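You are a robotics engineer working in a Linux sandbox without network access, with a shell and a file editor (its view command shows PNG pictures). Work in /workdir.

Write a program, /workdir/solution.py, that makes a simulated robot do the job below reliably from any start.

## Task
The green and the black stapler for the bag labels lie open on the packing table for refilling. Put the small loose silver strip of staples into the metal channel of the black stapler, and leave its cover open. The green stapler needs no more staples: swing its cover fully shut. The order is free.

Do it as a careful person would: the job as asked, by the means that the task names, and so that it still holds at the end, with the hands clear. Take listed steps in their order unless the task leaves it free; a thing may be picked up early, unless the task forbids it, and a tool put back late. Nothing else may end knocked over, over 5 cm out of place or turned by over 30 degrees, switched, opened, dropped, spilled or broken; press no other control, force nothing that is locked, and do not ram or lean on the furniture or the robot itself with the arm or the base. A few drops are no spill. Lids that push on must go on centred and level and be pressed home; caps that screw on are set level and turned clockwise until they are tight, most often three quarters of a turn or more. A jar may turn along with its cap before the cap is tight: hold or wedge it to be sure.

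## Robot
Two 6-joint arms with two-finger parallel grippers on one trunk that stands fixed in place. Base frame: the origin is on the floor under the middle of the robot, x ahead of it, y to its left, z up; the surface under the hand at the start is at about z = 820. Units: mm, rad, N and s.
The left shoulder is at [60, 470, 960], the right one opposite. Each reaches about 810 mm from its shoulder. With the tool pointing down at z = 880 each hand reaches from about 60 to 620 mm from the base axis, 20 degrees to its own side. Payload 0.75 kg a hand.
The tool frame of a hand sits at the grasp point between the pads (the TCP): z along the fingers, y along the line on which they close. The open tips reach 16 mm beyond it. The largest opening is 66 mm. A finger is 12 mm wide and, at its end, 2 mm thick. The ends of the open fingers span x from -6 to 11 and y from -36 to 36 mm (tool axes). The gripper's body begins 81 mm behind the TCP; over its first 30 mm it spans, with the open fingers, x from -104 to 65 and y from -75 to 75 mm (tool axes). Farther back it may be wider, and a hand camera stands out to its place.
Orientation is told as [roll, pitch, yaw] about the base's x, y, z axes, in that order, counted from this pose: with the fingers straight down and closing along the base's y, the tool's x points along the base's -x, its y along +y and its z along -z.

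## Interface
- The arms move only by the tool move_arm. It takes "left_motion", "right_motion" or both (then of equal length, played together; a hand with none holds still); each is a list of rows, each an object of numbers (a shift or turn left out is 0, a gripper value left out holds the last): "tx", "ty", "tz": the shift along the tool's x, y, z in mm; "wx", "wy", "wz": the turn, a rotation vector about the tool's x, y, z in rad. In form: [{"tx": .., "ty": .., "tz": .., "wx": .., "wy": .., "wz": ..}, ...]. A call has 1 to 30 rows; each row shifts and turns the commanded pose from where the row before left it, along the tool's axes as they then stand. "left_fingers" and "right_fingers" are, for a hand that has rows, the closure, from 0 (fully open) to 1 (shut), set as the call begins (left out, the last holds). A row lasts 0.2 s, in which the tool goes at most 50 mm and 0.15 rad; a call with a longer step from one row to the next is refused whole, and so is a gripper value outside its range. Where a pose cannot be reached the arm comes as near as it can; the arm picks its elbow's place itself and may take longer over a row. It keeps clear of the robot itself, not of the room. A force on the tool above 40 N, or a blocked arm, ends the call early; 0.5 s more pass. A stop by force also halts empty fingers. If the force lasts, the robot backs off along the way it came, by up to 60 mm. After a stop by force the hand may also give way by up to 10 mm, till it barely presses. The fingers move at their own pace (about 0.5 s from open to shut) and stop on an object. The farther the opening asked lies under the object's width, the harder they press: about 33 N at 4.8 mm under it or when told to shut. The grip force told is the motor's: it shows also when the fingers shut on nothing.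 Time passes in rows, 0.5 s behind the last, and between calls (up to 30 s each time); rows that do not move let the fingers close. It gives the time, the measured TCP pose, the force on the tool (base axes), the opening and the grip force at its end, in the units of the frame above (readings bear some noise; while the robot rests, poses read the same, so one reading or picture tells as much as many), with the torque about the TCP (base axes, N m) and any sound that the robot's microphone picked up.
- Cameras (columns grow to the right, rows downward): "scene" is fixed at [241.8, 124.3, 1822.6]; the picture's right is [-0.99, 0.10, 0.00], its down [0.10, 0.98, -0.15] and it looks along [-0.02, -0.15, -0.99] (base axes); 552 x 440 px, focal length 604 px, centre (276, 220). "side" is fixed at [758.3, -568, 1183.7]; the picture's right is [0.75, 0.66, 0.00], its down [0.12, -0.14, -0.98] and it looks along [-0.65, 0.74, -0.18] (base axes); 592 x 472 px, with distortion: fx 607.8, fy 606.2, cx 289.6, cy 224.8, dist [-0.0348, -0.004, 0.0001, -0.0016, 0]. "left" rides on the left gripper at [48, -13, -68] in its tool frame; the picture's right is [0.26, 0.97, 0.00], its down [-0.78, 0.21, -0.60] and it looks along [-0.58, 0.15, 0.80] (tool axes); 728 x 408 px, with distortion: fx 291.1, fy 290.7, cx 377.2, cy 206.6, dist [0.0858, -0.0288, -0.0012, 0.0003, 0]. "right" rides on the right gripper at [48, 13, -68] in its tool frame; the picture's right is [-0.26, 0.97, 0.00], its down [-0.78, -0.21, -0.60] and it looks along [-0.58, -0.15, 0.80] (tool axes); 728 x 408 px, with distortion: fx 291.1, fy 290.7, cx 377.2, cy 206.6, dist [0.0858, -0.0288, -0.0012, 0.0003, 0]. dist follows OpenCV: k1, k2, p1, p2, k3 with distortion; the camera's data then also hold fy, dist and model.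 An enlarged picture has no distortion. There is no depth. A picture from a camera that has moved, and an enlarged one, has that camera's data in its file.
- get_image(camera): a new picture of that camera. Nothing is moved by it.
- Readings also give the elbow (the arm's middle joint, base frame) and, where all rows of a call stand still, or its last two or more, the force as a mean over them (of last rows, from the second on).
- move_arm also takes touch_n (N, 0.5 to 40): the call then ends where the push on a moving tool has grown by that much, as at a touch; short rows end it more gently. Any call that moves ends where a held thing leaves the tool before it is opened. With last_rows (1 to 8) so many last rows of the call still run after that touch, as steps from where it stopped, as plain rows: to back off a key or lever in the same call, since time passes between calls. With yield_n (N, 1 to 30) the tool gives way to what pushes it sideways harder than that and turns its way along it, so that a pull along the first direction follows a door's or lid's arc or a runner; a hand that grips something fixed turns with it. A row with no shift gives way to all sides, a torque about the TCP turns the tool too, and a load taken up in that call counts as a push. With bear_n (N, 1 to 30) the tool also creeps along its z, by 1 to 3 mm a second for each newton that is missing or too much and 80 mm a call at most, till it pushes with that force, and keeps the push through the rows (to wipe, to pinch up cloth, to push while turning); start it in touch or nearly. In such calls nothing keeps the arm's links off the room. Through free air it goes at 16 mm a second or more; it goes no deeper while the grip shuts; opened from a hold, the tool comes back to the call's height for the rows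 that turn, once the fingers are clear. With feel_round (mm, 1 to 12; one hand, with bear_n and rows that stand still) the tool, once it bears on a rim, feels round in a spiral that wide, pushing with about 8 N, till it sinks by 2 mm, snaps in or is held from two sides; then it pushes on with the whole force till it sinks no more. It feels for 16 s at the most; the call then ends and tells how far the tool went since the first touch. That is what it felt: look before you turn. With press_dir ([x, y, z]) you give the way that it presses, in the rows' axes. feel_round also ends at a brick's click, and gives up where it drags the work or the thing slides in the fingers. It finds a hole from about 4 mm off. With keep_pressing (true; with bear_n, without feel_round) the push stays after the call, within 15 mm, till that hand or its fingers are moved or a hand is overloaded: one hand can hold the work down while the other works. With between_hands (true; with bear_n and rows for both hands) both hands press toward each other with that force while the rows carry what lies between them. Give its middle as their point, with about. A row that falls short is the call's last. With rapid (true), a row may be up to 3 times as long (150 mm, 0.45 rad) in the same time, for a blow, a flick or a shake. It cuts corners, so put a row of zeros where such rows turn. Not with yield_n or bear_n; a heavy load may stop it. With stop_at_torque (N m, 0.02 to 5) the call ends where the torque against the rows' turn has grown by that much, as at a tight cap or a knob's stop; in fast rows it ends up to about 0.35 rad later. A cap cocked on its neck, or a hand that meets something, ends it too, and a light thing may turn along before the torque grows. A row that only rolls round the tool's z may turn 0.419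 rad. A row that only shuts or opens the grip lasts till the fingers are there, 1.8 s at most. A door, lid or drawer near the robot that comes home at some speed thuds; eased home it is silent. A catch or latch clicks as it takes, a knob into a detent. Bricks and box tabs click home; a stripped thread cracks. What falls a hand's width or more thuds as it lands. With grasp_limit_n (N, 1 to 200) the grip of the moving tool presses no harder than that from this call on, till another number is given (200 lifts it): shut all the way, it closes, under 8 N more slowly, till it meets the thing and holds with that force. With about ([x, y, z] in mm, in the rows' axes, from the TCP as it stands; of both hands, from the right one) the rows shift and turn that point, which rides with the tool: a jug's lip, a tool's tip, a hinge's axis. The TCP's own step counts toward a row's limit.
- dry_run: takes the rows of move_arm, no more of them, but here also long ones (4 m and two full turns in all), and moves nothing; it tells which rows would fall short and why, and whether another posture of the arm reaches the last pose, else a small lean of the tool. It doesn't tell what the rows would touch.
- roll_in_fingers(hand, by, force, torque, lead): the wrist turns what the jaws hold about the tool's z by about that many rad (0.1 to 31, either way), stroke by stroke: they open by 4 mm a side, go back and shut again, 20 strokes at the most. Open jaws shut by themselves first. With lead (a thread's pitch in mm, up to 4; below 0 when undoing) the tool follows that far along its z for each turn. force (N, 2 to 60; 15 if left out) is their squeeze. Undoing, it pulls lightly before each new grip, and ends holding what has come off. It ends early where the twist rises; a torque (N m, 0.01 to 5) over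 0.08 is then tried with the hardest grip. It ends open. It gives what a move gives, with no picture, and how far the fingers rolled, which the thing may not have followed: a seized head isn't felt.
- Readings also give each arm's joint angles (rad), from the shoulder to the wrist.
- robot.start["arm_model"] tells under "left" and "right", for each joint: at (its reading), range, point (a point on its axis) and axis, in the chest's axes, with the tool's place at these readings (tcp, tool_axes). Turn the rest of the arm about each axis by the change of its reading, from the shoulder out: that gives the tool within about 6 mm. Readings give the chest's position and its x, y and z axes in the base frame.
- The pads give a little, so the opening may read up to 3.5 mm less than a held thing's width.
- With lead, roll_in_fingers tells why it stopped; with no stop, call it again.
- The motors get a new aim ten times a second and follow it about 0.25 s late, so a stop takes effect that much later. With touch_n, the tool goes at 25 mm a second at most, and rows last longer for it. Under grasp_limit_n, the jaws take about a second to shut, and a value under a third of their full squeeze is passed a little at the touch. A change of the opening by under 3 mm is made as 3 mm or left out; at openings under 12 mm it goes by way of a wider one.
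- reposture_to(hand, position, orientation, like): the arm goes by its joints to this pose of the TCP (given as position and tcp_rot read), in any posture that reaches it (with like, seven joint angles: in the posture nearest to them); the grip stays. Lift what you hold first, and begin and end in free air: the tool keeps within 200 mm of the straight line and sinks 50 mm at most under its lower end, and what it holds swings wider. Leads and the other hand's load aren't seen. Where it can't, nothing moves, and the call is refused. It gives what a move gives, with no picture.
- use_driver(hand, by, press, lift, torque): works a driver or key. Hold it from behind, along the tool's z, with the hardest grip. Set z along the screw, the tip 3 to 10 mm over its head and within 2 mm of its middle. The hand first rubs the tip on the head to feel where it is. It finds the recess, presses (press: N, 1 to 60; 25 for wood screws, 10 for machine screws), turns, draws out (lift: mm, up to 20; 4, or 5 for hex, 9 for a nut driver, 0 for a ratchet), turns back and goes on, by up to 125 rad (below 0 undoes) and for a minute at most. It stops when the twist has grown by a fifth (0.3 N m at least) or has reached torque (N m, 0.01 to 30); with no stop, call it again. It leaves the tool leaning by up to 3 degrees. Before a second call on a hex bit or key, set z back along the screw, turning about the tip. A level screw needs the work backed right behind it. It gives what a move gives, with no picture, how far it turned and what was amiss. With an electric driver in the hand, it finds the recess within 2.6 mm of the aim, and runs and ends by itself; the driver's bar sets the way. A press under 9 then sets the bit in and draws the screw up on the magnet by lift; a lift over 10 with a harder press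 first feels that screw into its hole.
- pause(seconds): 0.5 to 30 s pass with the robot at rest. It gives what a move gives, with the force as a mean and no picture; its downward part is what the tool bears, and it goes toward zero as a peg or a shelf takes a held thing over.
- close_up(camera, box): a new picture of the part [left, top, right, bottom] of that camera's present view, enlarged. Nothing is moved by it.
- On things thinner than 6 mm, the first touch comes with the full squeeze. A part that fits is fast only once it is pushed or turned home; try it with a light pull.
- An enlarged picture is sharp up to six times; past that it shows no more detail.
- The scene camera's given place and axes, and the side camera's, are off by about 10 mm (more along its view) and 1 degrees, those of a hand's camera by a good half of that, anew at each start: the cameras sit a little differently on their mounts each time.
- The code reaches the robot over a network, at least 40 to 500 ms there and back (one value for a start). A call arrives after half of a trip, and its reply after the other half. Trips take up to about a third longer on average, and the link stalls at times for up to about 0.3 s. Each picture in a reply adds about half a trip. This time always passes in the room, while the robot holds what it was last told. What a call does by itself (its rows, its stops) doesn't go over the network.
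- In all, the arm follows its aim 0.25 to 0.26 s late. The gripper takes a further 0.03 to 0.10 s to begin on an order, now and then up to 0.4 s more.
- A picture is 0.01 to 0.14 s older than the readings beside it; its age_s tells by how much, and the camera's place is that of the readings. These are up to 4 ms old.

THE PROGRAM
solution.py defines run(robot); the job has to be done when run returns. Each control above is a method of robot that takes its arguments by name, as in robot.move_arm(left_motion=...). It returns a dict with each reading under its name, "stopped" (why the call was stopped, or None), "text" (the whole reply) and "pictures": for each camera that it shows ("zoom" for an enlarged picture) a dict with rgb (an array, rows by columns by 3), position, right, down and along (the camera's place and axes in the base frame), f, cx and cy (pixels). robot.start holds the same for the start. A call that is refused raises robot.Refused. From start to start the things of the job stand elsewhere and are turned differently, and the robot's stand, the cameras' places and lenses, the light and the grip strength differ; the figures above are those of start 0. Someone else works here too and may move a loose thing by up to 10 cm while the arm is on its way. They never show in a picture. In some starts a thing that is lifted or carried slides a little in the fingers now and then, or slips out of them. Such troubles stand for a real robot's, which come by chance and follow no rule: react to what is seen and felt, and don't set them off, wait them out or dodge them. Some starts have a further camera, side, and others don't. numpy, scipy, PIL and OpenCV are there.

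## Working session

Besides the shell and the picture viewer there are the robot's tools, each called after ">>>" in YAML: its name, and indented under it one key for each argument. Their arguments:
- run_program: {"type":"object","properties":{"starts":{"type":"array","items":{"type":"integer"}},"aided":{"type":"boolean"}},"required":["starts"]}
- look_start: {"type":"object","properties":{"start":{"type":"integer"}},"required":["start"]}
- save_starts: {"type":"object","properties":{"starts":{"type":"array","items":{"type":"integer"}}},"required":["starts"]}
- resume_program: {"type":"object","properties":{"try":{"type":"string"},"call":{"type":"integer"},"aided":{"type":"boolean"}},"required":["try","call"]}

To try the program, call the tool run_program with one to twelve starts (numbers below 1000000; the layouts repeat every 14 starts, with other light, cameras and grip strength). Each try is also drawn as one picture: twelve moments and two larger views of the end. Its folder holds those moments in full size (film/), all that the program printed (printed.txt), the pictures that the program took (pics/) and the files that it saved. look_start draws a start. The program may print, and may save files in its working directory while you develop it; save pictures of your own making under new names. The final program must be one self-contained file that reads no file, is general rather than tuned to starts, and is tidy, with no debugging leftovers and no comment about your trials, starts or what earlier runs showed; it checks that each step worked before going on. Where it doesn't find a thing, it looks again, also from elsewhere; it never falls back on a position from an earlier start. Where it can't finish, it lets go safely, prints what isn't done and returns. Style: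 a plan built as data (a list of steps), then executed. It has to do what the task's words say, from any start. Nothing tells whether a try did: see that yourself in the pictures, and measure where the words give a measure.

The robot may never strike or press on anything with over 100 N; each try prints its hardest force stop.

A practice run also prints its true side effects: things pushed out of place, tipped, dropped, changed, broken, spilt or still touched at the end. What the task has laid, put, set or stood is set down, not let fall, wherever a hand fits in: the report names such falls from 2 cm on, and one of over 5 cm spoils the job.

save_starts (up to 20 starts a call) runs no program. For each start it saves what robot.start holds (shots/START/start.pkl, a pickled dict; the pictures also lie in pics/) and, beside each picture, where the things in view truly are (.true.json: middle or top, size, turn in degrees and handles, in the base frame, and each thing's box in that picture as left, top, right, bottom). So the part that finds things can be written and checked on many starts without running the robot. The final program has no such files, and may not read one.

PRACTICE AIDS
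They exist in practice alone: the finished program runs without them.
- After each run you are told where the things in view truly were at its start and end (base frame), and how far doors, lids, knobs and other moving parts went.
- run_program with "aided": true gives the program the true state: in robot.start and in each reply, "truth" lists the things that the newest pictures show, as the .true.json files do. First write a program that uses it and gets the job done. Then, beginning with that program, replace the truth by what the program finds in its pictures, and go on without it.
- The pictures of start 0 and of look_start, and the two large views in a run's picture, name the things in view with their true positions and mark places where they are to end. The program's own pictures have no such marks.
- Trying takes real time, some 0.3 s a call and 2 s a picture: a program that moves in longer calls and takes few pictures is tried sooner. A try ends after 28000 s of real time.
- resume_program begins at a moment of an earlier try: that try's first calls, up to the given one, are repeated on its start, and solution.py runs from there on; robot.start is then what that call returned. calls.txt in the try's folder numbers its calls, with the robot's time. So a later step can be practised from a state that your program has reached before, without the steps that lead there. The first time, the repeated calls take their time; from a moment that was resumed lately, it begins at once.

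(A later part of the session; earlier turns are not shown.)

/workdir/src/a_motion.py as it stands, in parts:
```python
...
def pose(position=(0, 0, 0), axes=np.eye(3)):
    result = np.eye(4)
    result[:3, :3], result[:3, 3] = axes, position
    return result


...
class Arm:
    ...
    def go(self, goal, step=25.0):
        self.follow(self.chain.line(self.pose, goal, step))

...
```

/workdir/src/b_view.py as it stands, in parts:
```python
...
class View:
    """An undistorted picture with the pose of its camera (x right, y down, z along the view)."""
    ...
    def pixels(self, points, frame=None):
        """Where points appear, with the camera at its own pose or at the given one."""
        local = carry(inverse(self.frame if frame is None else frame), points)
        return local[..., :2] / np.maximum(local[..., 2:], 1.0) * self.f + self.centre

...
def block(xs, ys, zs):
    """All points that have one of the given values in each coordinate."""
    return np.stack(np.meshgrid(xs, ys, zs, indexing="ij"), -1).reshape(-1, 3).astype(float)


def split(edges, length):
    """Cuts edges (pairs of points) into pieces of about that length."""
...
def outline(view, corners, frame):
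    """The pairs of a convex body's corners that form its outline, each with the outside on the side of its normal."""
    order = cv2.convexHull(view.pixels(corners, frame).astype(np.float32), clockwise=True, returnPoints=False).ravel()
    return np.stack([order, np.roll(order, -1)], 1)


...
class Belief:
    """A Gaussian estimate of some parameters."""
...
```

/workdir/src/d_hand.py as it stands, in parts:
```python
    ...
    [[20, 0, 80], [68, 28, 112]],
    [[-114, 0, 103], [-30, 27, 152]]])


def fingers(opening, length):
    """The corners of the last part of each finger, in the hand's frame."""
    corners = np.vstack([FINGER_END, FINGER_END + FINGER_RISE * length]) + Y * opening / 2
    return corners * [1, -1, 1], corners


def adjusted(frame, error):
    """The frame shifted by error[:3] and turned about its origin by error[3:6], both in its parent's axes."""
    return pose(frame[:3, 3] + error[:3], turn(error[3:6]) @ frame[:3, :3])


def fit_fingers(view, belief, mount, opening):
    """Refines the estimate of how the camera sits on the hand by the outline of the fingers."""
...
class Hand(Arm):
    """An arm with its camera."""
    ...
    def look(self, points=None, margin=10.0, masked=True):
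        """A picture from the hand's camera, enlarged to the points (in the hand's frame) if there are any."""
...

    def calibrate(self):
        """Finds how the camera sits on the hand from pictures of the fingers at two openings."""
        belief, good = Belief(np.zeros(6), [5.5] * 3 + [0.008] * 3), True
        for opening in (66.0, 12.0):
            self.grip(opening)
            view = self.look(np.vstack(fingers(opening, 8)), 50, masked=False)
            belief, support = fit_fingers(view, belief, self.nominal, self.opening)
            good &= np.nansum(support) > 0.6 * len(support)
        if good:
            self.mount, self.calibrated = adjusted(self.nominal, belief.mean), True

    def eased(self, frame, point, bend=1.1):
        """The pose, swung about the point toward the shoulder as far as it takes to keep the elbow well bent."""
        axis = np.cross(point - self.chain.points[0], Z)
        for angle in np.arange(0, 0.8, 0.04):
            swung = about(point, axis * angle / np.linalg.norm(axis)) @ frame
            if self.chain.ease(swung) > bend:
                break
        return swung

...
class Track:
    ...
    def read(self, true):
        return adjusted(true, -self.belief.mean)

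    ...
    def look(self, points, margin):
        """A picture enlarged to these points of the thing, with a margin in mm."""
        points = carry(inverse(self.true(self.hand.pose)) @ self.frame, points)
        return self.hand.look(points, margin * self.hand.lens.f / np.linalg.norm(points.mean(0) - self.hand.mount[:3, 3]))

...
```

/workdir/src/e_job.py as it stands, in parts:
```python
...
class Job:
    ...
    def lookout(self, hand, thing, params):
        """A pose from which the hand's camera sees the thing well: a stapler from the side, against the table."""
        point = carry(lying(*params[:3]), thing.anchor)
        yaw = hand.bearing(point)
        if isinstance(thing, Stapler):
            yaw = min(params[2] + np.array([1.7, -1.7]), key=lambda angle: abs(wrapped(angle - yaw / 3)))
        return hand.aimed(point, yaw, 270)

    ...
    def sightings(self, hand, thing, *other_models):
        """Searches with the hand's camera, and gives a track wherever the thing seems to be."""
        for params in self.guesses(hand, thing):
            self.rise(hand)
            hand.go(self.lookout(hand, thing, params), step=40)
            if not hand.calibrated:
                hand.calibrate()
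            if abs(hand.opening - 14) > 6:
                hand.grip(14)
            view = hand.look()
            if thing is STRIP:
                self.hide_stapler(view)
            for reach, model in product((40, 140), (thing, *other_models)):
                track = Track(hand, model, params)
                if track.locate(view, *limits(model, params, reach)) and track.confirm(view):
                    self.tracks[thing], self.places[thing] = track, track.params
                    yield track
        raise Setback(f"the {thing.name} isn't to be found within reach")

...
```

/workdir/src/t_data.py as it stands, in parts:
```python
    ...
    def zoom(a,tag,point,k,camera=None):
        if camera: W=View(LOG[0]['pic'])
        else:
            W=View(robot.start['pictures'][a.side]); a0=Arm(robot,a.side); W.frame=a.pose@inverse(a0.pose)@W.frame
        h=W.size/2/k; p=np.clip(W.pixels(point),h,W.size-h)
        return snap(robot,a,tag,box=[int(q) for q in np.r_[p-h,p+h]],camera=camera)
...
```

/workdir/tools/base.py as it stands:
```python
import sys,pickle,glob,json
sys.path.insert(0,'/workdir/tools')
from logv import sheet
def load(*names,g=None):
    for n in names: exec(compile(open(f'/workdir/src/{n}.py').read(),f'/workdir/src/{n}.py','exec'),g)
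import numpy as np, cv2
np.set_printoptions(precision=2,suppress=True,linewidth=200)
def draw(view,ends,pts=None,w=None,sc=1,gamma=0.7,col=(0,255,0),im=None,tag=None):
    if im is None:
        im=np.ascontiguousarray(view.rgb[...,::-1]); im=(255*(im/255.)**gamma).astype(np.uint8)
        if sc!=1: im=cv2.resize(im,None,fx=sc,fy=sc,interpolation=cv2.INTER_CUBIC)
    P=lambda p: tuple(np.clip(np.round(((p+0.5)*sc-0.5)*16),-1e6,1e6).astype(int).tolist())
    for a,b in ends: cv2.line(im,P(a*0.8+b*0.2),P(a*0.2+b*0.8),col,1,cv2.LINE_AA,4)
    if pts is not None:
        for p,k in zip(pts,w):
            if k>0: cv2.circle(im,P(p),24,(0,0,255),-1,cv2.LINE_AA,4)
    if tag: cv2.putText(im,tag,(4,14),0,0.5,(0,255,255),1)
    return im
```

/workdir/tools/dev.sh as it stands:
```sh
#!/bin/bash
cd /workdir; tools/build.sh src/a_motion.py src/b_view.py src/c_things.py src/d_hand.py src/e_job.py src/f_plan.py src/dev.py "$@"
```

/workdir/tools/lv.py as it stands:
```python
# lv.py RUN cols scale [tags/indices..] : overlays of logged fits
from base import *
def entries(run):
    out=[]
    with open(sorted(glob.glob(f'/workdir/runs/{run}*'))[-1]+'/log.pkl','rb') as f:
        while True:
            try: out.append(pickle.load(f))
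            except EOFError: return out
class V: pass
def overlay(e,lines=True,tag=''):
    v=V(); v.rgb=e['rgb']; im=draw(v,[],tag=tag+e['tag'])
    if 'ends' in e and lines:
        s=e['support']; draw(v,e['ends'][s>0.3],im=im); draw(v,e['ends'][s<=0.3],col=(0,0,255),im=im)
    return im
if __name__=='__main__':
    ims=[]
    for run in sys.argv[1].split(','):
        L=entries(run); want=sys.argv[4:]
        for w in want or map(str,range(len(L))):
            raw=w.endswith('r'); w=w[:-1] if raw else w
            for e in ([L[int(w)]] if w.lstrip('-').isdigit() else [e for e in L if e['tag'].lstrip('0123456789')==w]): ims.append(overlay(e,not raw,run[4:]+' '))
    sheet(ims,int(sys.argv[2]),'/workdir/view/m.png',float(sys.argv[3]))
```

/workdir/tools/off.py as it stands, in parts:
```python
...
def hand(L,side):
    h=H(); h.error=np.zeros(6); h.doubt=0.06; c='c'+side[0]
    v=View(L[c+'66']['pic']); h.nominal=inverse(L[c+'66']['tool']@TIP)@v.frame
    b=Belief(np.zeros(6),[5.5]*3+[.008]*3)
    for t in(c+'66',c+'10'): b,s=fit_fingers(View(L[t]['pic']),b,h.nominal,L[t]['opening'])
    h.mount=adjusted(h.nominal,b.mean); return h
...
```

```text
truly, at the end (base frame, mm): staple strip middle [379.0, -68.0, 849.0], turned -45.0 degrees; black stapler staple channel top [382.0, -72.0, 848.0], turned -45.0 degrees; green stapler cover middle [364.0, -283.0, 863.0], turned to 4.5 degrees (shut 4.0, open 125.0); sweet bun middle [497.0, 619.0, 839.0]; green stapler magazine middle [369.0, -288.0, 843.0], turned to 14.0 degrees (shut 14.0, open 0.0); sweet bun middle [497.0, 676.0, 839.0]; sweet bun middle [553.0, 500.0, 839.0]; green stapler middle [366.0, -285.0, 835.0], turned -47.0 degrees; sweet bun middle [560.0, 442.0, 839.0]; sweet bun middle [554.0, 620.0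, 839.0]; open film bag middle [527.0, 677.0, 835.0]; sweet bun middle [554.0, 677.0, 839.0]; label drawer middle [412.0, 560.0, 725.0], slid to 0.0 (shut 0.0, open 300.0); labelled bun bag middle [588.0, -422.0, 856.0], turned -120.0 degrees; sweet bun middle [609.0, 505.0, 838.0]; open film bag middle [614.0, 477.0, 835.0]
truly, parts that move: green stapler cover turns from 4 (shut) to 125 (open) degrees: 125 at the start, 4.5 to 125 on the way, 4.5 at the end; green stapler magazine turns from 14 (shut) to 0 (open) degrees: 14 at the start, 14 to 14 on the way, 14 at the end; label drawer slides from 0 (shut) to 300 (open) mm: 0 at the start, 0 to 0 on the way, 0 at the end; black stapler magazine turns from 14 (shut) to 0 (open) degrees: 14 at the start, 14 to 14 on the way, 14 at the end; black stapler cover turns from 4 (shut) to 125 (open) degrees: 125 at the start, 125 to 125 on the way, 125 at the end; staple drawer slides from 0 (shut) to 300 (open) mm: 0 at the start, 0 to 0 on the way, 0 at the end
Done: shut the green stapler
Done: put the strip into the black stapler

start 86: the program ran to its end; ended at 1181 s after 858 calls; force stops 0; side effects: none; picture: runs/038_start86/film.png
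truly, at the start (base frame, mm): staple strip middle [319.0, 237.0, 822.0], turned -21.0 degrees; black stapler staple channel top [382.0, 28.0, 848.0], turned -45.0 degrees; green stapler cover middle [300.0, -120.0, 865.0], turned to 125.0 degrees (shut 4.0, open 125.0); black stapler cover middle [295.0, 115.0, 872.0], turned to 125.0 degrees (shut 4.0, open 125.0); black stapler magazine middle [372.0, 38.0, 845.0], turned to 14.0 degrees (shut 14.0, open 0.0); green stapler magazine middle [365.0, -185.0, 843.0], turned to 14.0 degrees (shut 14.0, open 0.0); black stapler middle [369.0, 41.0, 835.0], turned -45.0 degrees; green stapler middle [362.0, -182.0, 835.0], turned -45.0 degrees; paper label middle [482.0, 48.0, 820.0], its own corners [[470.0, 16.0, 820.0], [500.0, 19.0, 820.0], [494.0, 80.0, 820.0], [464.0, 77.0, 820.0]], 100% lying open; sweet bun middle [514.0, 131.0, 839.0]; sweet bun middle [513.0, 188.0, 838.0]; sweet bun middle [571.0, 129.0, 839.0]; open film bag middle [571.0, 157.0, 835.0]; sweet bun middle [571.0, 187.0, 839.0]; paper label middle [493.0, 305.0, 821.0], its own corners [[492.0, 339.0, 821.0], [465.0, 325.0, 821.0], [494.0, 270.0, 820.0], [521.0, 285.0, 820.0]], 100% lying open; paper label middle [482.0, 322.0, 820.0], its own corners [[475.0, 356.0, 821.0], [451.0, 337.0, 820.0], [489.0, 288.0, 820.0], [513.0, 307.0, 820.0]], 100% lying open
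truly, at the end (base frame, mm): staple strip middle [384.0, 36.0, 849.0], turned -44.0 degrees; black stapler staple channel top [388.0, 33.0, 848.0], turned -45.0 degrees; green stapler cover middle [359.0, -184.0, 863.0], turned to 4.5 degrees (shut 4.0, open 125.0); paper label middle [486.0, 368.0, 820.0], its own corners [[452.0, 365.0, 820.0], [467.0, 339.0, 820.0], [520.0, 370.0, 820.0], [505.0, 396.0, 820.0]], 100% lying open; sweet bun middle [560.0, 542.0, 839.0]; sweet bun middle [553.0, 600.0, 839.0]; paper label middle [490.0, 350.0, 820.0], its own corners [[457.0, 341.0, 820.0], [476.0, 318.0, 820.0], [523.0, 358.0, 820.0], [504.0, 381.0, 821.0]], 100% lying open; sweet bun middle [497.0, 719.0, 839.0]; paper label middle [482.0, 322.0, 820.0], its own corners [[475.0, 356.0, 821.0], [451.0, 337.0, 820.0], [489.0, 288.0, 820.0], [513.0, 307.0, 820.0]], 100% lying open; paper label middle [498.0, 326.0, 821.0], its own corners [[502.0, 292.0, 821.0], [527.0, 308.0, 821.0], [494.0, 360.0, 821.0], [469.0, 344.0, 821.0]], 100% lying open; paper label middle [518.0, 332.0, 820.0], its own corners [[518.0, 297.0, 820.0], [545.0, 311.0, 820.0], [518.0, 366.0, 821.0], [491.0, 353.0, 821.0]], 100% lying open; paper label middle [493.0, 305.0, 821.0], its own corners [[492.0, 339.0, 821.0], [465.0, 325.0, 821.0], [494.0, 270.0, 820.0], [521.0, 285.0, 820.0]], 100% lying open; paper label middle [508.0, 296.0, 821.0], its own corners [[475.0, 285.0, 821.0], [496.0, 264.0, 820.0], [541.0, 307.0, 820.0], [520.0, 328.0, 821.0]], 100% lying open; open film bag middle [614.0, 577.0, 835.0]; sweet bun middle [609.0, 605.0, 838.0]; sweet bun middle [497.0, 776.0, 839.0]
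truly, parts that move: green stapler cover turns from 4 (shut) to 125 (open) degrees: 125 at the start, 4.5 to 125 on the way, 4.5 at the end; black stapler cover turns from 4 (shut) to 125 (open) degrees: 125 at the start, 125 to 125 on the way, 125 at the end; black stapler magazine turns from 14 (shut) to 0 (open) degrees: 14 at the start, 11 to 14 on the way, 14 at the end; green stapler magazine turns from 14 (shut) to 0 (open) degrees: 14 at the start, 14 to 14 on the way, 14 at the end
clear_channel: the left hand doesn't meet the table
right_strip: the strip of staples isn't where it was
right_strip: the strip of staples isn't where it was
Done: shut the green stapler
Done: put the strip into the black stapler

start 87: the program ran to its end; ended at 173 s after 123 calls; force stops 0; side effects: none; picture: runs/038_start87/film.png
truly, at the start (base frame, mm): staple strip middle [446.0, 44.0, 822.0], turned 143.0 degrees; black stapler staple channel top [432.0, -22.0, 848.0], turned -45.0 degrees; green stapler cover middle [350.0, -170.0, 865.0], turned to 125.0 degrees (shut 4.0, open 125.0); green stapler magazine middle [415.0, -235.0, 843.0], turned to 14.0 degrees (shut 14.0, open 0.0); green stapler middle [412.0, -232.0, 835.0], turned -45.0 degrees; black stapler magazine middle [422.0, -12.0, 845.0], turned to 14.0 degrees (shut 14.0, open 0.0); black stapler cover middle [345.0, 65.0, 872.0], turned to 125.0 degrees (shut 4.0, open 125.0); black stapler middle [419.0, -9.0, 835.0], turned -45.0 degrees; paper label middle [536.0, 318.0, 820.0], its own corners [[502.0, 315.0, 820.0], [517.0, 289.0, 820.0], [570.0, 320.0, 820.0], [555.0, 346.0, 820.0]], 100% lying open; sweet bun middle [610.0, 492.0, 839.0]; sweet bun middle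 [603.0, 550.0, 839.0]; paper label middle [540.0, 300.0, 820.0], its own corners [[507.0, 291.0, 820.0], [526.0, 268.0, 820.0], [573.0, 308.0, 820.0], [554.0, 331.0, 821.0]], 100% lying open
truly, at the end (base frame, mm): staple strip middle [429.0, -19.0, 850.0], turned 137.0 degrees; black stapler staple channel top [432.0, -22.0, 848.0], turned -45.0 degrees; green stapler cover middle [420.0, -217.0, 863.0], turned to 4.5 degrees (shut 4.0, open 125.0); green stapler magazine middle [425.0, -221.0, 843.0], turned to 14.0 degrees (shut 14.0, open 0.0); paper label middle [536.0, 318.0, 820.0], its own corners [[502.0, 315.0, 820.0], [517.0, 289.0, 820.0], [570.0, 320.0, 820.0], [555.0, 346.0, 820.0]], 100% lying open; paper label middle [540.0, 300.0, 820.0], its own corners [[507.0, 291.0, 820.0], [526.0, 268.0, 820.0], [573.0, 308.0, 820.0], [554.0, 331.0, 821.0]], 100% lying open; green stapler middle [422.0, -218.0, 835.0], turned -45.0 degrees
truly, parts that move: green stapler cover turns from 4 (shut) to 125 (open) degrees: 125 at the start, 4.5 to 125 on the way, 4.5 at the end; green stapler magazine turns from 14 (shut) to 0 (open) degrees: 14 at the start, 14 to 14 on the way, 14 at the end; black stapler magazine turns from 14 (shut) to 0 (open) degrees: 14 at the start, 14 to 14 on the way, 14 at the end; black stapler cover turns from 4 (shut) to 125 (open) degrees: 125 at the start, 125 to 125 on the way, 125 at the end; staple drawer slides from 0 (shut) to 300 (open) mm: 0 at the start, 0 to 0 on the way, 0 at the end
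Done: shut the green stapler
Done: put the strip into the black stapler

start 88: the program ran to its end; ended at 182 s after 121 calls; force stops 0; side effects: none; picture: runs/038_start88/film.png
truly, at the start (base frame, mm): staple strip middle [343.0, 351.0, 822.0], turned -25.0 degrees; black stapler staple channel top [382.0, 28.0, 848.0], turned -45.0 degrees; green stapler cover middle [300.0, -120.0, 865.0], turned to 125.0 degrees (shut 4.0, open 125.0); black stapler cover middle [295.0, 115.0, 872.0], turned to 125.0 degrees (shut 4.0, open 125.0); green stapler magazine middle [365.0, -185.0, 843.0], turned to 14.0 degrees (shut 14.0, open 0.0); green stapler middle [362.0, -182.0, 835.0], turned -45.0 degrees; black stapler magazine middle [372.0, 38.0, 845.0], turned to 14.0 degrees (shut 14.0, open 0.0); black stapler middle [369.0, 41.0, 835.0], turned -45.0 degrees; sweet bun middle [514.0, 131.0, 839.0]; paper label middle [482.0, 48.0, 820.0], its own corners [[470.0, 16.0, 820.0], [500.0, 19.0, 820.0], [494.0, 80.0, 820.0], [464.0, 77.0, 820.0]], 100% lying open; sweet bun middle [513.0, 188.0, 838.0]; labelled bun bag middle [588.0, -322.0, 856.0], turned -120.0 degrees; sweet bun middle [571.0, 129.0, 839.0]; open film bag middle [571.0, 158.0, 835.0]; paper label middle [493.0, 305.0, 821.0], its own corners [[492.0, 339.0, 821.0], [465.0, 325.0, 821.0], [494.0, 271.0, 820.0], [521.0, 285.0, 820.0]], 100% lying open; paper label middle [482.0, 322.0, 820.0], its own corners [[475.0, 356.0, 821.0], [451.0, 337.0, 820.0], [489.0, 288.0, 820.0], [513.0, 307.0, 820.0]], 100% lying open
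truly, at the end (base frame, mm): staple strip middle [378.0, 32.0, 849.0], turned -44.0 degrees; black stapler staple channel top [382.0, 28.0, 848.0], turned -45.0 degrees; green stapler cover middle [358.0, -177.0, 863.0], turned to 4.5 degrees (shut 4.0, open 125.0); paper label middle [486.0, 368.0, 820.0], its own corners [[452.0, 365.0, 820.0], [467.0, 340.0, 820.0], [520.0, 371.0, 820.0], [505.0, 396.0, 820.0]], 100% lying open; sweet bun middle [560.0, 542.0, 839.0]; sweet bun middle [553.0, 600.0, 839.0]; paper label middle [490.0, 350.0, 820.0], its own corners [[457.0, 342.0, 820.0], [476.0, 319.0, 820.0], [523.0, 358.0, 820.0], [504.0, 381.0, 821.0]], 100% lying open; paper label middle [482.0, 322.0, 820.0], its own corners [[475.0, 356.0, 821.0], [451.0, 337.0, 820.0], [489.0, 288.0, 820.0], [513.0, 307.0, 820.0]], 100% lying open; paper label middle [498.0, 326.0, 821.0], its own corners [[502.0, 292.0, 821.0], [527.0, 308.0, 821.0], [494.0, 360.0, 821.0], [469.0, 344.0, 821.0]], 100% lying open; paper label middle [518.0, 332.0, 820.0], its own corners [[518.0, 298.0, 820.0], [545.0, 311.0, 820.0], [518.0, 366.0, 821.0], [491.0, 353.0, 821.0]], 100% lying open; paper label middle [493.0, 305.0, 821.0], its own corners [[492.0, 339.0, 821.0], [465.0, 325.0, 821.0], [494.0, 271.0, 820.0], [521.0, 285.0, 820.0]], 100% lying open; sweet bun middle [616.0, 547.0, 839.0]; open film bag middle [614.0, 577.0, 835.0]; sweet bun middle [609.0, 605.0, 838.0]; paper label middle [508.0, 296.0, 821.0], its own corners [[475.0, 285.0, 821.0], [496.0, 264.0, 820.0], [541.0, 307.0, 820.0], [520.0, 328.0, 821.0]], 100% lying open; sweet bun middle [554.0, 720.0, 839.0]
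truly, parts that move: green stapler cover turns from 4 (shut) to 125 (open) degrees: 125 at the start, 4.5 to 125 on the way, 4.5 at the end; black stapler cover turns from 4 (shut) to 125 (open) degrees: 125 at the start, 125 to 125 on the way, 125 at the end; green stapler magazine turns from 14 (shut) to 0 (open) degrees: 14 at the start, 14 to 14 on the way, 14 at the end; black stapler magazine turns from 14 (shut) to 0 (open) degrees: 14 at the start, 14 to 14 on the way, 14 at the end
Done: shut the green stapler
Done: put the strip into the black stapler

start 89: the program ran to its end; ended at 164 s after 122 calls; force stops 0; side effects: none; picture: runs/038_start89/film.png
truly, at the start (base frame, mm): staple strip middle [366.0, 218.0, 822.0], turned -89.0 degrees; black stapler staple channel top [382.0, 28.0, 848.0], turned -45.0 degrees; green stapler cover middle [300.0, -120.0, 865.0], turned to 125.0 degrees (shut 4.0, open 125.0); black stapler cover middle [295.0, 115.0, 872.0], turned to 125.0 degrees (shut 4.0, open 125.0); black stapler magazine middle [372.0, 38.0, 845.0], turned to 14.0 degrees (shut 14.0, open 0.0); green stapler magazine middle [365.0, -185.0, 843.0], turned to 14.0 degrees (shut 14.0, open 0.0); black stapler middle [369.0, 41.0, 835.0], turned -45.0 degrees; green stapler middle [362.0, -182.0, 835.0], turned -45.0 degrees; paper label middle [482.0, 48.0, 820.0], its own corners [[470.0, 16.0, 820.0], [500.0, 19.0, 820.0], [494.0, 80.0, 820.0], [464.0, 77.0, 820.0]], 100% lying open; sweet bun middle [514.0, 131.0, 839.0]; sweet bun middle [513.0, 188.0, 838.0]; sweet bun middle [571.0, 129.0, 839.0]; open film bag middle [571.0, 157.0, 835.0]; sweet bun middle [571.0, 187.0, 839.0]; paper label middle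 [532.0, 262.0, 821.0], its own corners [[498.0, 258.0, 821.0], [514.0, 233.0, 820.0], [566.0, 266.0, 820.0], [550.0, 291.0, 821.0]], 100% lying open; paper label middle [493.0, 305.0, 821.0], its own corners [[492.0, 339.0, 821.0], [465.0, 325.0, 821.0], [494.0, 270.0, 820.0], [521.0, 285.0, 820.0]], 100% lying open
truly, at the end (base frame, mm): staple strip middle [378.0, 32.0, 849.0], turned -45.0 degrees; black stapler staple channel top [382.0, 28.0, 848.0], turned -45.0 degrees; green stapler cover middle [352.0, -172.0, 863.0], turned to 4.5 degrees (shut 4.0, open 125.0); paper label middle [486.0, 368.0, 820.0], its own corners [[452.0, 365.0, 820.0], [467.0, 339.0, 820.0], [520.0, 370.0, 820.0], [505.0, 396.0, 820.0]], 100% lying open; sweet bun middle [560.0, 542.0, 839.0]; paper label middle [490.0, 350.0, 820.0], its own corners [[457.0, 341.0, 820.0], [476.0, 318.0, 820.0], [523.0, 358.0, 820.0], [504.0, 381.0, 821.0]], 100% lying open; paper label middle [482.0, 322.0, 820.0], its own corners [[475.0, 356.0, 821.0], [451.0, 337.0, 820.0], [489.0, 288.0, 820.0], [513.0, 307.0, 820.0]], 100% lying open; paper label middle [498.0, 326.0, 821.0], its own corners [[502.0, 292.0, 821.0], [527.0, 308.0, 821.0], [494.0, 360.0, 821.0], [469.0, 344.0, 821.0]], 100% lying open; paper label middle [518.0, 332.0, 820.0], its own corners [[518.0, 297.0, 820.0], [545.0, 311.0, 820.0], [518.0, 366.0, 821.0], [491.0, 353.0, 821.0]], 100% lying open; paper label middle [493.0, 305.0, 821.0], its own corners [[492.0, 339.0, 821.0], [465.0, 325.0, 821.0], [494.0, 270.0, 820.0], [521.0, 285.0, 820.0]], 100% lying open; sweet bun middle [616.0, 547.0, 839.0]; open film bag middle [614.0, 577.0, 835.0]; foil wrapper middle [418.0, -514.0, 708.0], its own corners [[369.0, -487.0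, 700.0], [379.0, -553.0, 700.0], [467.0, -535.0, 701.0], [459.0, -477.0, 700.0]], 90% lying open; paper label middle [508.0, 296.0, 821.0], its own corners [[475.0, 285.0, 821.0], [496.0, 264.0, 820.0], [541.0, 307.0, 820.0], [520.0, 328.0, 821.0]], 100% lying open; labelled bun bag middle [588.0, -322.0, 856.0], turned -120.0 degrees; paper label middle [526.0, 278.0, 821.0], its own corners [[493.0, 269.0, 821.0], [512.0, 246.0, 820.0], [559.0, 286.0, 820.0], [540.0, 309.0, 821.0]], 100% lying open
truly, parts that move: green stapler cover turns from 4 (shut) to 125 (open) degrees: 125 at the start, 4.5 to 125 on the way, 4.5 at the end; black stapler cover turns from 4 (shut) to 125 (open) degrees: 125 at the start, 125 to 125 on the way, 125 at the end; black stapler magazine turns from 14 (shut) to 0 (open) degrees: 14 at the start, 14 to 14 on the way, 14 at the end; green stapler magazine turns from 14 (shut) to 0 (open) degrees: 14 at the start, 14 to 14 on the way, 14 at the end
Done: shut the green stapler
Done: put the strip into the black stapler

start 90: the program ran to its end; ended at 202 s after 137 calls; force stops 0; side effects: none; picture: runs/038_start90/film.png
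truly, at the start (base frame, mm): staple strip middle [335.0, 316.0, 822.0], turned -80.0 degrees; black stapler staple channel top [382.0, 28.0, 848.0], turned -45.0 degrees; green stapler cover middle [300.0, -120.0, 865.0], turned to 125.0 degrees (shut 4.0, open 125.0); black stapler cover middle [295.0, 115.0, 872.0], turned to 125.0 degrees (shut 4.0, open 125.0); green stapler magazine middle [365.0, -185.0, 843.0], turned to 14.0 degrees (shut 14.0, open 0.0); black stapler magazine middle [372.0, 38.0, 845.0], turned to 14.0 degrees (shut 14.0, open 0.0); green stapler middle [362.0, -182.0, 835.0], turned -45.0 degrees; black stapler middle [369.0, 41.0, 835.0], turned -45.0 degrees; paper label middle [482.0, 48.0, 820.0], its own corners [[470.0, 16.0, 820.0], [500.0, 19.0, 820.0], [494.0, 80.0, 820.0], [464.0, 77.0, 820.0]], 100% lying open; sweet bun middle [514.0, 131.0, 839.0]; sweet bun middle [513.0, 188.0, 838.0]; sweet bun middle [571.0, 129.0, 839.0]; open film bag middle [571.0, 158.0, 835.0]; labelled bun bag middle [588.0, -322.0, 856.0], turned -120.0 degrees; sweet bun middle [571.0, 187.0, 839.0]; paper label middle [493.0, 305.0, 821.0], its own corners [[492.0, 339.0, 821.0], [465.0, 325.0, 821.0], [494.0, 271.0, 820.0], [521.0, 285.0, 820.0]], 100% lying open
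truly, at the end (base frame, mm): staple strip middle [372.0, 37.0, 847.0], turned -45.0 degrees; black stapler staple channel top [382.0, 28.0, 848.0], turned -45.0 degrees; green stapler cover middle [366.0, -176.0, 863.0], turned to 4.5 degrees (shut 4.0, open 125.0); paper label middle [486.0, 368.0, 820.0], its own corners [[452.0, 365.0, 820.0], [467.0, 340.0, 820.0], [520.0, 371.0, 820.0], [505.0, 396.0, 820.0]], 100% lying open; sweet bun middle [560.0, 542.0, 839.0]; sweet bun middle [553.0, 600.0, 839.0]; paper label middle [490.0, 350.0, 820.0], its own corners [[457.0, 342.0, 820.0], [476.0, 319.0, 820.0], [523.0, 358.0, 820.0], [504.0, 381.0, 821.0]], 100% lying open; paper label middle [482.0, 322.0, 820.0], its own corners [[475.0, 356.0, 821.0], [451.0, 337.0, 820.0], [489.0, 288.0, 820.0], [513.0, 307.0, 820.0]], 100% lying open; paper label middle [498.0, 326.0, 821.0], its own corners [[502.0, 292.0, 821.0], [527.0, 308.0, 821.0], [494.0, 360.0, 821.0], [469.0, 344.0, 821.0]], 100% lying open; paper label middle [518.0, 332.0, 820.0], its own corners [[518.0, 298.0, 820.0], [545.0, 311.0, 820.0], [518.0, 366.0, 821.0], [491.0, 353.0, 821.0]], 100% lying open; paper label middle [493.0, 305.0, 821.0], its own corners [[492.0, 339.0, 821.0], [465.0, 325.0, 821.0], [494.0, 271.0, 820.0], [521.0, 285.0, 820.0]], 100% lying open; sweet bun middle [616.0, 547.0, 839.0]; open film bag middle [614.0, 577.0, 835.0]; paper label middle [508.0, 296.0, 821.0], its own corners [[475.0, 285.0, 821.0], [496.0, 264.0, 820.0], [541.0, 307.0, 820.0], [520.0, 328.0, 821.0]], 100% lying open; sweet bun middle [609.0, 605.0, 838.0]; foil wrapper middle [418.0, -514.0, 708.0], its own corners [[369.0, -487.0, 700.0], [379.0, -553.0, 700.0], [467.0, -535.0, 701.0], [459.0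, -477.0, 700.0]], 90% lying open
truly, parts that move: green stapler cover turns from 4 (shut) to 125 (open) degrees: 125 at the start, 4.5 to 125 on the way, 4.5 at the end; black stapler cover turns from 4 (shut) to 125 (open) degrees: 125 at the start, 125 to 125 on the way, 125 at the end; green stapler magazine turns from 14 (shut) to 0 (open) degrees: 14 at the start, 14 to 14 on the way, 14 at the end; black stapler magazine turns from 14 (shut) to 0 (open) degrees: 14 at the start, 12.5 to 14 on the way, 14 at the end
Done: shut the green stapler
Done: put the strip into the black stapler
```

```bash
cd /workdir && cp -r src old/src_038; head -24 runs/038_start83/dev.txt | cut -c1-140; echo; grep -n "FAIL\|g ok\|SETB\|spot g" runs/038_start81/dev.txt | head -16 | cut -c1-140; cd tools; python3 lv.py 038_start83 2 0.9 0 1 2 3
```

```text
> survey 0.0 0.0
> overview 0.0 0.0
  spot s 0.99 [242. 219.] 
  spot b 0.97 [307.  39.] 
  spot g 1.00 [ 304. -188.] 
  calibrate False [0. 0. 0.]
  spot g 0.27 [ 344. -149.] 0x
  spot g 0.39 [ 332. -137.] 1x
  calibrate False [0. 0. 0.]
  spot g 0.55 [301. -47.] 
  2g FAIL 0.32 z1.0 tip=[-26.3   9.4 198.4] d=[0. 0. 0.] e=0.0 [0. 0. 0.] p=[301. -47.] [234.5  43.5  14. ]
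  spot g 0.61 [ 253. -115.] 
  3g FAIL 0.39 z1.0 tip=[-108.    19.7  198.4] d=[0. 0. 0.] e=0.0 [-0.  0.  0.] p=[ 253. -115.] [-119.9  109.7   14. ]
  calibrate False [0. 0. 0.]
  spot g 0.43 [ 364. -201.] 4x
  spot g 0.43 [ 370. -196.] 5x
  calibrate False [0. 0. 0.]
  spot g 0.36 [ 350. -379.] 6x
  spot g 0.41 [ 454. -429.] 7x
  calibrate False [0. 0. 0.]
  spot g 0.28 [ 470. -279.] 8x
  spot g 0.41 [ 537. -350.] 9x
  calibrate False [0. 0. 0.]
  spot g 0.44 [ 390. -120.] 10x

5:  spot g 1.00 [ 394. -219.] 
7:  spot g 1.00 [ 374. -203.] 
8:  0g ok 0.88 z1.0 tip=[ 27.1 -25.4 190. ] d=[-3.  -6.6 -4.2] e=-4.2 [ 1.5 -1.1  0.1] p=[ 382. -201.] [-47.8 137.5  14. ]
9:  1g ok 0.96 z2.8 tip=[-45.9 -24.1 191.7] d=[-2.5 -1.8  1.2] e=-1.0 [ 2.  -0.8  0.8] p=[ 381. -202.] [-46.9 138.   13.8]
10:  2g ok 0.77 z2.4 tip=[ 42.7 -16.4 189.6] d=[ 0.4 -2.6 -1.7] e=-2.6 [ 1.5 -1.1  2.2] p=[ 381. -201.] [-45.4 137.9  13.8]
12:  3g FAIL 0.53 z2.8 tip=[-95.6  -0.9 124.9] d=[0. 0. 0.] e=-2.6 [ 1.5 -1.1  2.2] p=[ 381. -201.] [-45.4 137.9  13.8]
13:SETBACK pinch_cover the green stapler isn't where it was
16:  spot g 1.00 [ 380. -202.] 
17:  4g ok 0.86 z1.0 tip=[ -0.5 -18.2 194.3] d=[-0.7 -2.8 -1.1] e=-3.7 [ 1.5 -1.4  2.2] p=[ 383. -201.] [-45.6 138.2  14. ]
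18:  5g ok 0.96 z2.8 tip=[-43.  -24.3 193.3] d=[ 0.6 -1.   2.1] e=-1.0 [ 1.9 -0.9  2.2] p=[ 381. -201.] [-45.4 137.9  13.8]
19:  6g ok 0.83 z2.4 tip=[ 43.9 -12.2 191.5] d=[-1.2 -0.8 -1.9] e=-2.9 [ 1.3 -1.4  2.4] p=[ 382. -201.] [-45.1 138.   13.7]
21:  7g FAIL 0.53 z2.8 tip=[-96.2  -0.2 125.6] d=[0. 0. 0.] e=-2.9 [ 1.3 -1.4  2.4] p=[ 382. -201.] [-45.1 138.   13.7]
22:SETBACK pinch_cover the green stapler isn't where it was
25:  spot g 1.00 [ 374. -197.] 
26:  8g ok 0.85 z1.0 tip=[  0.8 -17.6 192.5] d=[-8.2 -2.6 -0.8] e=-3.7 [ 1.5 -1.3  2.4] p=[ 382. -201.] [-45.4 137.9  14. ]
27:  9g ok 0.96 z2.9 tip=[-47.4 -24.8 192.5] d=[-3.8 -1.6  2.2] e=-1.1 [ 2.  -0.9  2.5] p=[ 381. -201.] [-45.2 138.   13.8]
```

View /workdir/view/m.png

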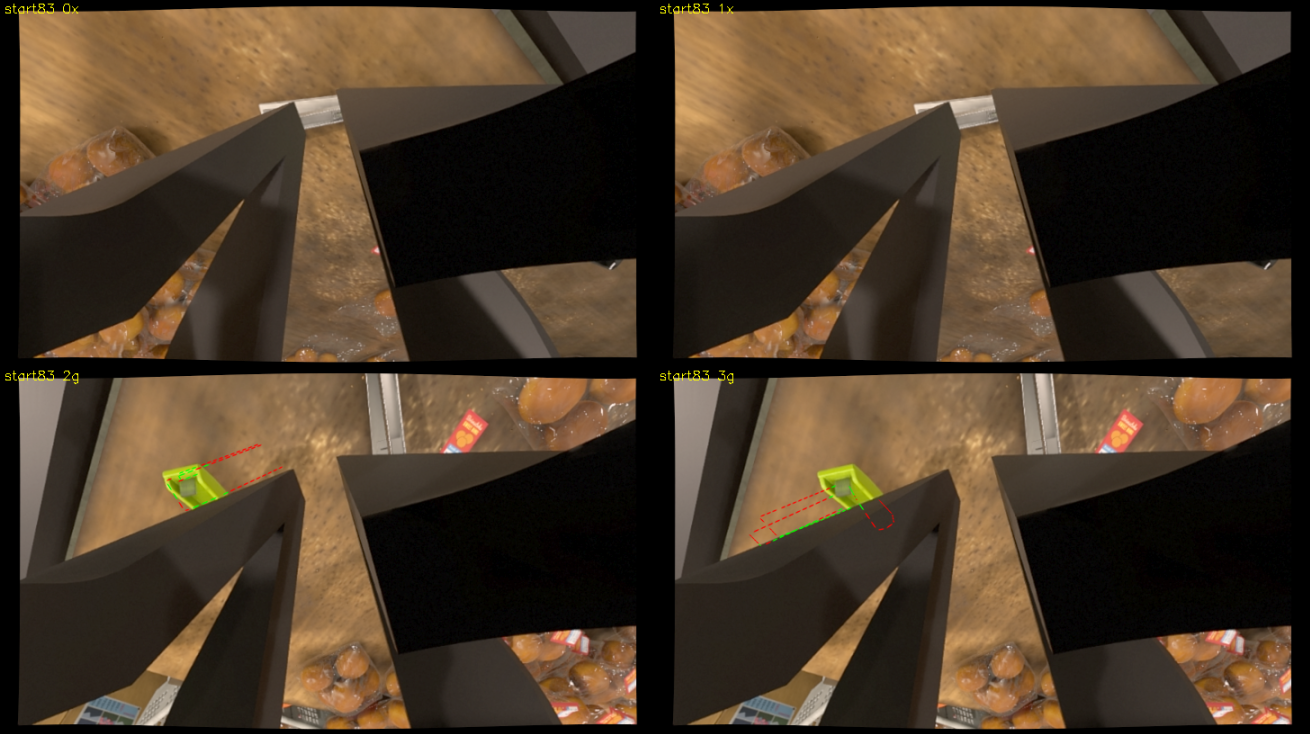

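```bash
cd /workdir && grep -h "calibrate True" runs/0[23]*/dev.txt | sed 's/.*\[//; s/\]//' | sort -u | python3 -c "
import sys,numpy as np
a=np.loadtxt(sys.stdin); print(len(a),a.mean(0).round(1),a.std(0).round(1),a.min(0),a.max(0))"; grep -c "calibrate False" runs/0[23]*/dev.txt | grep -v ":0"; ls runs/038_start83/pics | sed -n 1,16p | tr '\n' ' '; cd tools; cat > cal.py <<'EOF'
from pr import *
def pic(f):
    p=json.load(open(f[:-4]+'.json')); p['rgb']=cv2.imread(f)[...,::-1].copy(); return View(p)
def setup(d,side):
    v0=pic(glob.glob(f'{d}/pics/000_{side}.png')[0]); return v0
if __name__=='__main__':
    d='/workdir/runs/038_start83'; zs=sorted(glob.glob(d+'/pics/*zoom.png'))[:2]
    st=pickle.load(open('/workdir/shots/13/start.pkl','rb'))
    class R: start=st
    h=Hand(R,'right'); ims=[]; belief=Belief(np.zeros(6),[5.5]*3+[0.008]*3)
    for f,op in zip(zs,(66,12)):
        v=pic(f); belief,s=fit_fingers(v,belief,h.nominal,op); print(belief.mean*[1,1,1,57,57,57],np.nansum(s)/len(s),np.isnan(s).mean())
        im=draw(v,[])
        for m,col in ((h.nominal,(0,0,255)),(adjusted(h.nominal,belief.mean),(0,255,0))):
            for c in fingers(op,24): draw(v,v.pixels(c[outline(v,c,m)],m),im=im,col=col)
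        ims.append(im)
    cv2.imwrite('/workdir/view/m.png',np.hstack(ims))
EOF
python3 cal.py
```

```text
109 [-3.6 -0.5  0.7] [4.5 4.  5.1] [-12.2 -11.9 -10.6] [ 7.4 10.2 13.6]
runs/027_start35/dev.txt:1
runs/038_start83/dev.txt:42
000_left.json 000_left.png 000_right.json 000_right.png 000_scene.json 000_scene.png 000_side.json 000_side.png 006_scene.json 006_scene.png 010_zoom.json 010_zoom.png 012_zoom.json 012_zoom.png 013_right.json 013_right.png [-4.01 -8.66  0.75  0.17 -0.08  0.03] 0.21428571428571427 0.11904761904761904
[-21.51   0.91  10.47   0.11  -0.14   0.36] 0.7380952380952381 0.2619047619047619
```

View /workdir/view/m.png

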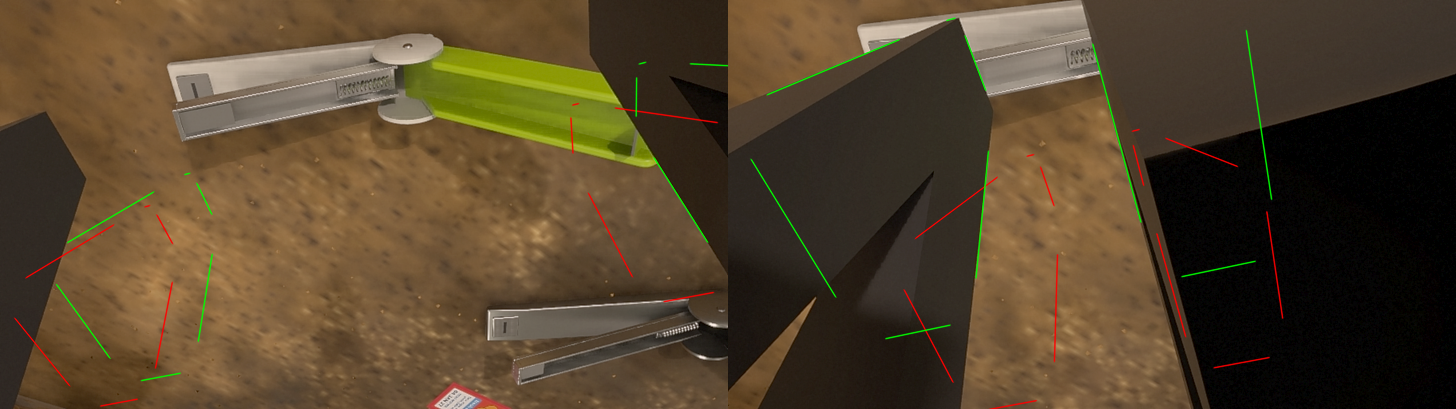

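```bash
cd /workdir && python3 - <<'EOF'
def sub(path, old, new):
    s=open(path).read(); assert s.count(old)==1,(path,old,s.count(old)); open(path,'w').write(s.replace(old,new))
s=open('src/d_hand.py').read()
a=s.index('    def calibrate(self):'); b=s.index('    def eased(')
s=s[:a]+'''    def calibrate(self):
        """Finds how the camera sits on the hand from pictures of the fingers at two openings."""
        shots = []
        for opening in (66.0, 12.0):
            self.grip(opening)
            shots.append((self.look(np.vstack(fingers(opening, 8)), 60, masked=False), self.opening))
        for shift in MOUNT_SHIFTS:
            belief, shares = Belief(np.r_[self.nominal[:3, :3] @ shift, 0, 0, 0], [5.5] * 3 + [0.008] * 3), []
            for view, opening in shots:
                belief, support = fit_fingers(view, belief, self.nominal, opening)
                shares.append(np.nansum(support) / len(support))
            if min(shares) > 0.6:
                self.mount, self.calibrated = adjusted(self.nominal, belief.mean), True
                return

'''+s[b:]
s=s.replace('''    [[-114, 0, 103], [-30, 27, 152]]])
''','''    [[-114, 0, 103], [-30, 27, 152]]])
# Where a hand's camera may sit, from its given place and in its own axes; the likelier places first.
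MOUNT_SHIFTS = sorted(block([0, -9, 9], [0, -9, 9], [0, 12, -12, 24, -24]), key=lambda shift: shift ** 2 @ [5, 5, 1])
''')
open('src/d_hand.py','w').write(s)
sub('src/e_job.py','''            hand.go(self.lookout(hand, thing, params), step=40)
            if not hand.calibrated:
                hand.calibrate()
''','''            if not hand.calibrated:
                hand.go(self.lookout(hand, thing, params), step=40)
                hand.calibrate()
            hand.go(self.lookout(hand, thing, params), step=40)
''')
EOF
cd tools && cat > cal2.py <<'EOF'
from cal import *
from multiprocessing import Pool
import time,re
st=pickle.load(open('/workdir/shots/13/start.pkl','rb'))
class R: start=st
def run_cal(side,zs,extra):
    h=Hand(R,side); base=h.nominal.copy(); h.nominal=adjusted(base,np.r_[base[:3,:3]@extra,0,0,0]); it=iter(zs); n=[0]
    def grip(o): h.opening=o
    h.grip=grip; h.look=lambda *a,**k: next(it)
    t=time.process_time(); h.calibrate()
    return h.calibrated, base[:3,:3].T@(h.mount[:3,3]-base[:3,3]), time.process_time()-t
def one(d):
    zs=[pic(f) for f in sorted(glob.glob(d+'/pics/*zoom.png'))[:2]]
    side='left' if d.split('/')[-1][:3] in('035','036') else 'right'
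    ok,m,t=run_cal(side,zs,np.zeros(3)); out=[]
    rng=np.random.default_rng(int(d.split('start')[-1]))
    for _ in range(4):
        want=rng.normal(size=3)*[6,6,14]; ok2,m2,t2=run_cal(side,zs,m-want); out.append((ok2,np.linalg.norm(m2-m),t2,want))
    return d,ok,m,t,out
if __name__=='__main__':
    with Pool(2) as P: res=P.map(one,sorted(glob.glob('/workdir/runs/03[2468]_*')))
    M=np.array([r[2] for r in res]); print('ok',sum(r[1] for r in res),len(res),'mean',M.mean(0),'sd',M.std(0),'time',max(r[3] for r in res))
    print([ (r[0][-11:],r[2].round(1)) for r in res if np.linalg.norm(r[2])>14])
    O=[o for r in res for o in r[4]]; print('shifted ok',sum(o[0] for o in O),len(O),'time',np.mean([o[2] for o in O]),max(o[2] for o in O))
    print('dev pct',np.percentile([o[1] for o in O if o[0]],[50,90,99,100]))
    print([(o[0],round(o[1],1),o[3].round()) for o in O if not o[0] or o[1]>1.5])
EOF
time python3 cal2.py
```

```text
ok 36 37 mean [0.84 2.   2.5 ] sd [3.36 2.57 5.77] time 14.057097043999995
[]
shifted ok 144 148 time 0.9384284402027027 13.397959284999999
dev pct [0.11 0.56 1.02 1.04]
[(False, np.float64(0.0), array([-9., -3., -1.])), (False, np.float64(0.0), array([ 2., -6., 17.])), (False, np.float64(0.0), array([  1.,  -3., -21.])), (False, np.float64(0.0), array([-4.,  4.,  8.]))]
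real	1m29.200s
user	2m52.725s
sys	0m2.412s
```

```bash
cd /workdir/tools && cat > cal3.py <<'EOF'
from cal import *
from multiprocessing import Pool
import time,re
st=pickle.load(open('/workdir/shots/13/start.pkl','rb'))
class R: start=st
def rough(view,nominal,opening):
    for k,shift in enumerate(MOUNT_SHIFTS):
        b,s=fit_fingers(view,Belief(np.r_[nominal[:3,:3]@shift,0,0,0],[5.5]*3+[0.008]*3),nominal,opening)
        if np.nansum(s)>0.8*len(s): return adjusted(nominal,b.mean),k,np.nansum(s)/len(s)
    return None,k,0
def one(d):
    L=entries(d.split('/')[-1]); out=[]
    for side in ('right','left'):
        h=Hand(R,side); es=[e for e in L if 'mount' in e and 'post' in e and e['f']<300 and (e['tag'][-1]=='g')==(side=='right')]
        if not es: continue
        true=es[0]['mount']
        if d.endswith('83') and side=='right': true=adjusted(h.nominal,np.r_[-21.5,0.9,10.5,0,0,0])
        v12=pic(sorted(glob.glob(d+f'/pics/*{side}.png'))[1]); v66=pic(d+f'/pics/000_{side}.png')
        rng=np.random.default_rng(int(d.split('start')[-1]))
        for j in range(3):
            nom=h.nominal if j==0 else pose(true[:3,3]+h.nominal[:3,:3]@(rng.normal(size=3)*[6,6,14]),h.nominal[:3,:3])
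            row=[]
            for v,op in ((v12,12),(v66,66)):
                m,k,s=rough(v,nom,op); row+=[99 if m is None else np.linalg.norm(m[:3,3]-true[:3,3]),k,s]
            out.append((d[-11:],side,j,*row))
    return out
if __name__=='__main__':
    with Pool(2) as P: res=sum(P.map(one,sorted(glob.glob('/workdir/runs/03[48]_start??'))),[])
    A=np.array([r[3:] for r in res]); print(len(A))
    for c in (0,3): print('err',np.percentile(A[:,c],[50,90,95,99,100]),'fails',(A[:,c]>90).sum(),'tries',np.percentile(A[:,c+1],[50,90,99]),'share',np.percentile(A[:,c+2],[1,10,50]))
    print([r for r in res if '83' in r[0] and r[1]=='right'])
EOF
time python3 cal3.py | sed 's/np.float64//g' | cut -c1-600
```

```text
144
err [ 2.74  7.81  9.21 15.11 20.69] fails 0 tries [0.  1.7 5. ] share [0.82 0.92 0.99]
err [ 0.5   1.02  1.32  9.67 14.15] fails 0 tries [0. 0. 2.] share [0.83 0.98 1.  ]
[('038_start83', 'right', 0, (1.143057095414759), 0, (1.0), (1.9212326868585559), 1, (0.9724513403716541)), ('038_start83', 'right', 1, (0.34445600613833766), 0, (1.0), (1.3277681718291257), 0, (0.9974319162822906)), ('038_start83', 'right', 2, (2.670457543188855), 0, (0.9230769230769231), (2.013610951137037), 0, (0.9968814709356854))]
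real	0m35.202s
user	1m6.352s
sys	0m2.329s
```

```bash
cd /workdir && sed -n '/^> carry_strip/,$p' runs/038_start86/dev.txt | grep -v "^  spot\|likeness" | awk '/^> (carry|insert|clear|set_down|tumble|let_go|overview)|SETBACK|STOP|release|pinch|unsettled|way_up|FAIL.*z[2-6]|held|last|arrived|  end /' | sed 's/np.float64//g' | cut -c1-110 | head -48
```

```text
> carry_strip 164.0 112.6
  arrived [ 1.1  0.7 -3.6] 17
> insert_strip 176.2 112.6
   42last [-0.5  1.   0.1] 8.4
  release [0.39, -0.21, -0.82] [ 0.1  0.  -0.2] [0.53, 0.08, -0.85]
  end 0.17 at 29.0 from 28
  end 0.05 at 67.4 from 38
  end 0.18 at 29.2 from 28
  end 0.06 at 67.4 from 38
> clear_channel 198.3 112.6
  pinch 13.0 [ 3.3  0.6 -0.2] 48pinch
  pinch 13.0 [ 3.6  0.1 -1.5] 49pinch
  pinch 13.0 [ 0.8 -0.3 -1.7] 50pinch
  pinch 0.0 [ 0.1  0.3 -2.4] 51pinch
  pinch 13.0 [ 5.   0.2 -0.4] 53pinch
  pinch 13.0 [ 4.8  1.5 -1. ] 54pinch
  pinch 4.0 [-1.4  1.  -2.4] 55pinch
> set_down 266.6 112.6
  arrived [ 2.5 -0.7  5.4] 26
SETBACK set_down the left hand doesn't meet the table
SETBACK clear_channel the left hand doesn't meet the table
> let_go 292.5 112.6
> set_down 294.0 112.6
   56last [0. 7. 0.] 4.0
  end 0.01 at 83.4 from 37
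  end 0.03 at 33.0 from 28
  end 0.07 at 67.2 from 37
> clear_channel 326.1 112.6
  way_up w [(0.69), (1.0)]
> tumble_strip 339.5 112.6
   68held [ -0.4   6.2 -38.1] 24.2
   69last [ -0.4   6.2 -38.1] 24.2
  way_up u [(1.0), (0.84)]
> tumble_strip 400.7 112.6
   77held [  0.2   3.6 -37.9] 23.9
   78last [  0.2   3.6 -37.9] 23.9
  way_up w [(0.65), (1.0)]
   87held [ 0.7  3.5 -0.4] 4.0
> set_down 486.9 112.6
   88last [ 0.7  3.5 -0.4] 4.0
  way_up w [(0.69), (1.0)]
> tumble_strip 512.9 112.6
  93w FAIL 0.68 z3.8 tip=[  0.4 -32.8  49.5] d=[0. 0. 0.] e=-0.7 [ 3.6 -0.2  0.9] p=[341. 369.] [120.3]
SETBACK tumble_strip the strip of staples isn't where it was
> let_go 524.6 112.6
  end 0.01 at 71.6 from 40
  end 0.02 at 43.8 from 28
  end 0.07 at 65.2 from 36
```

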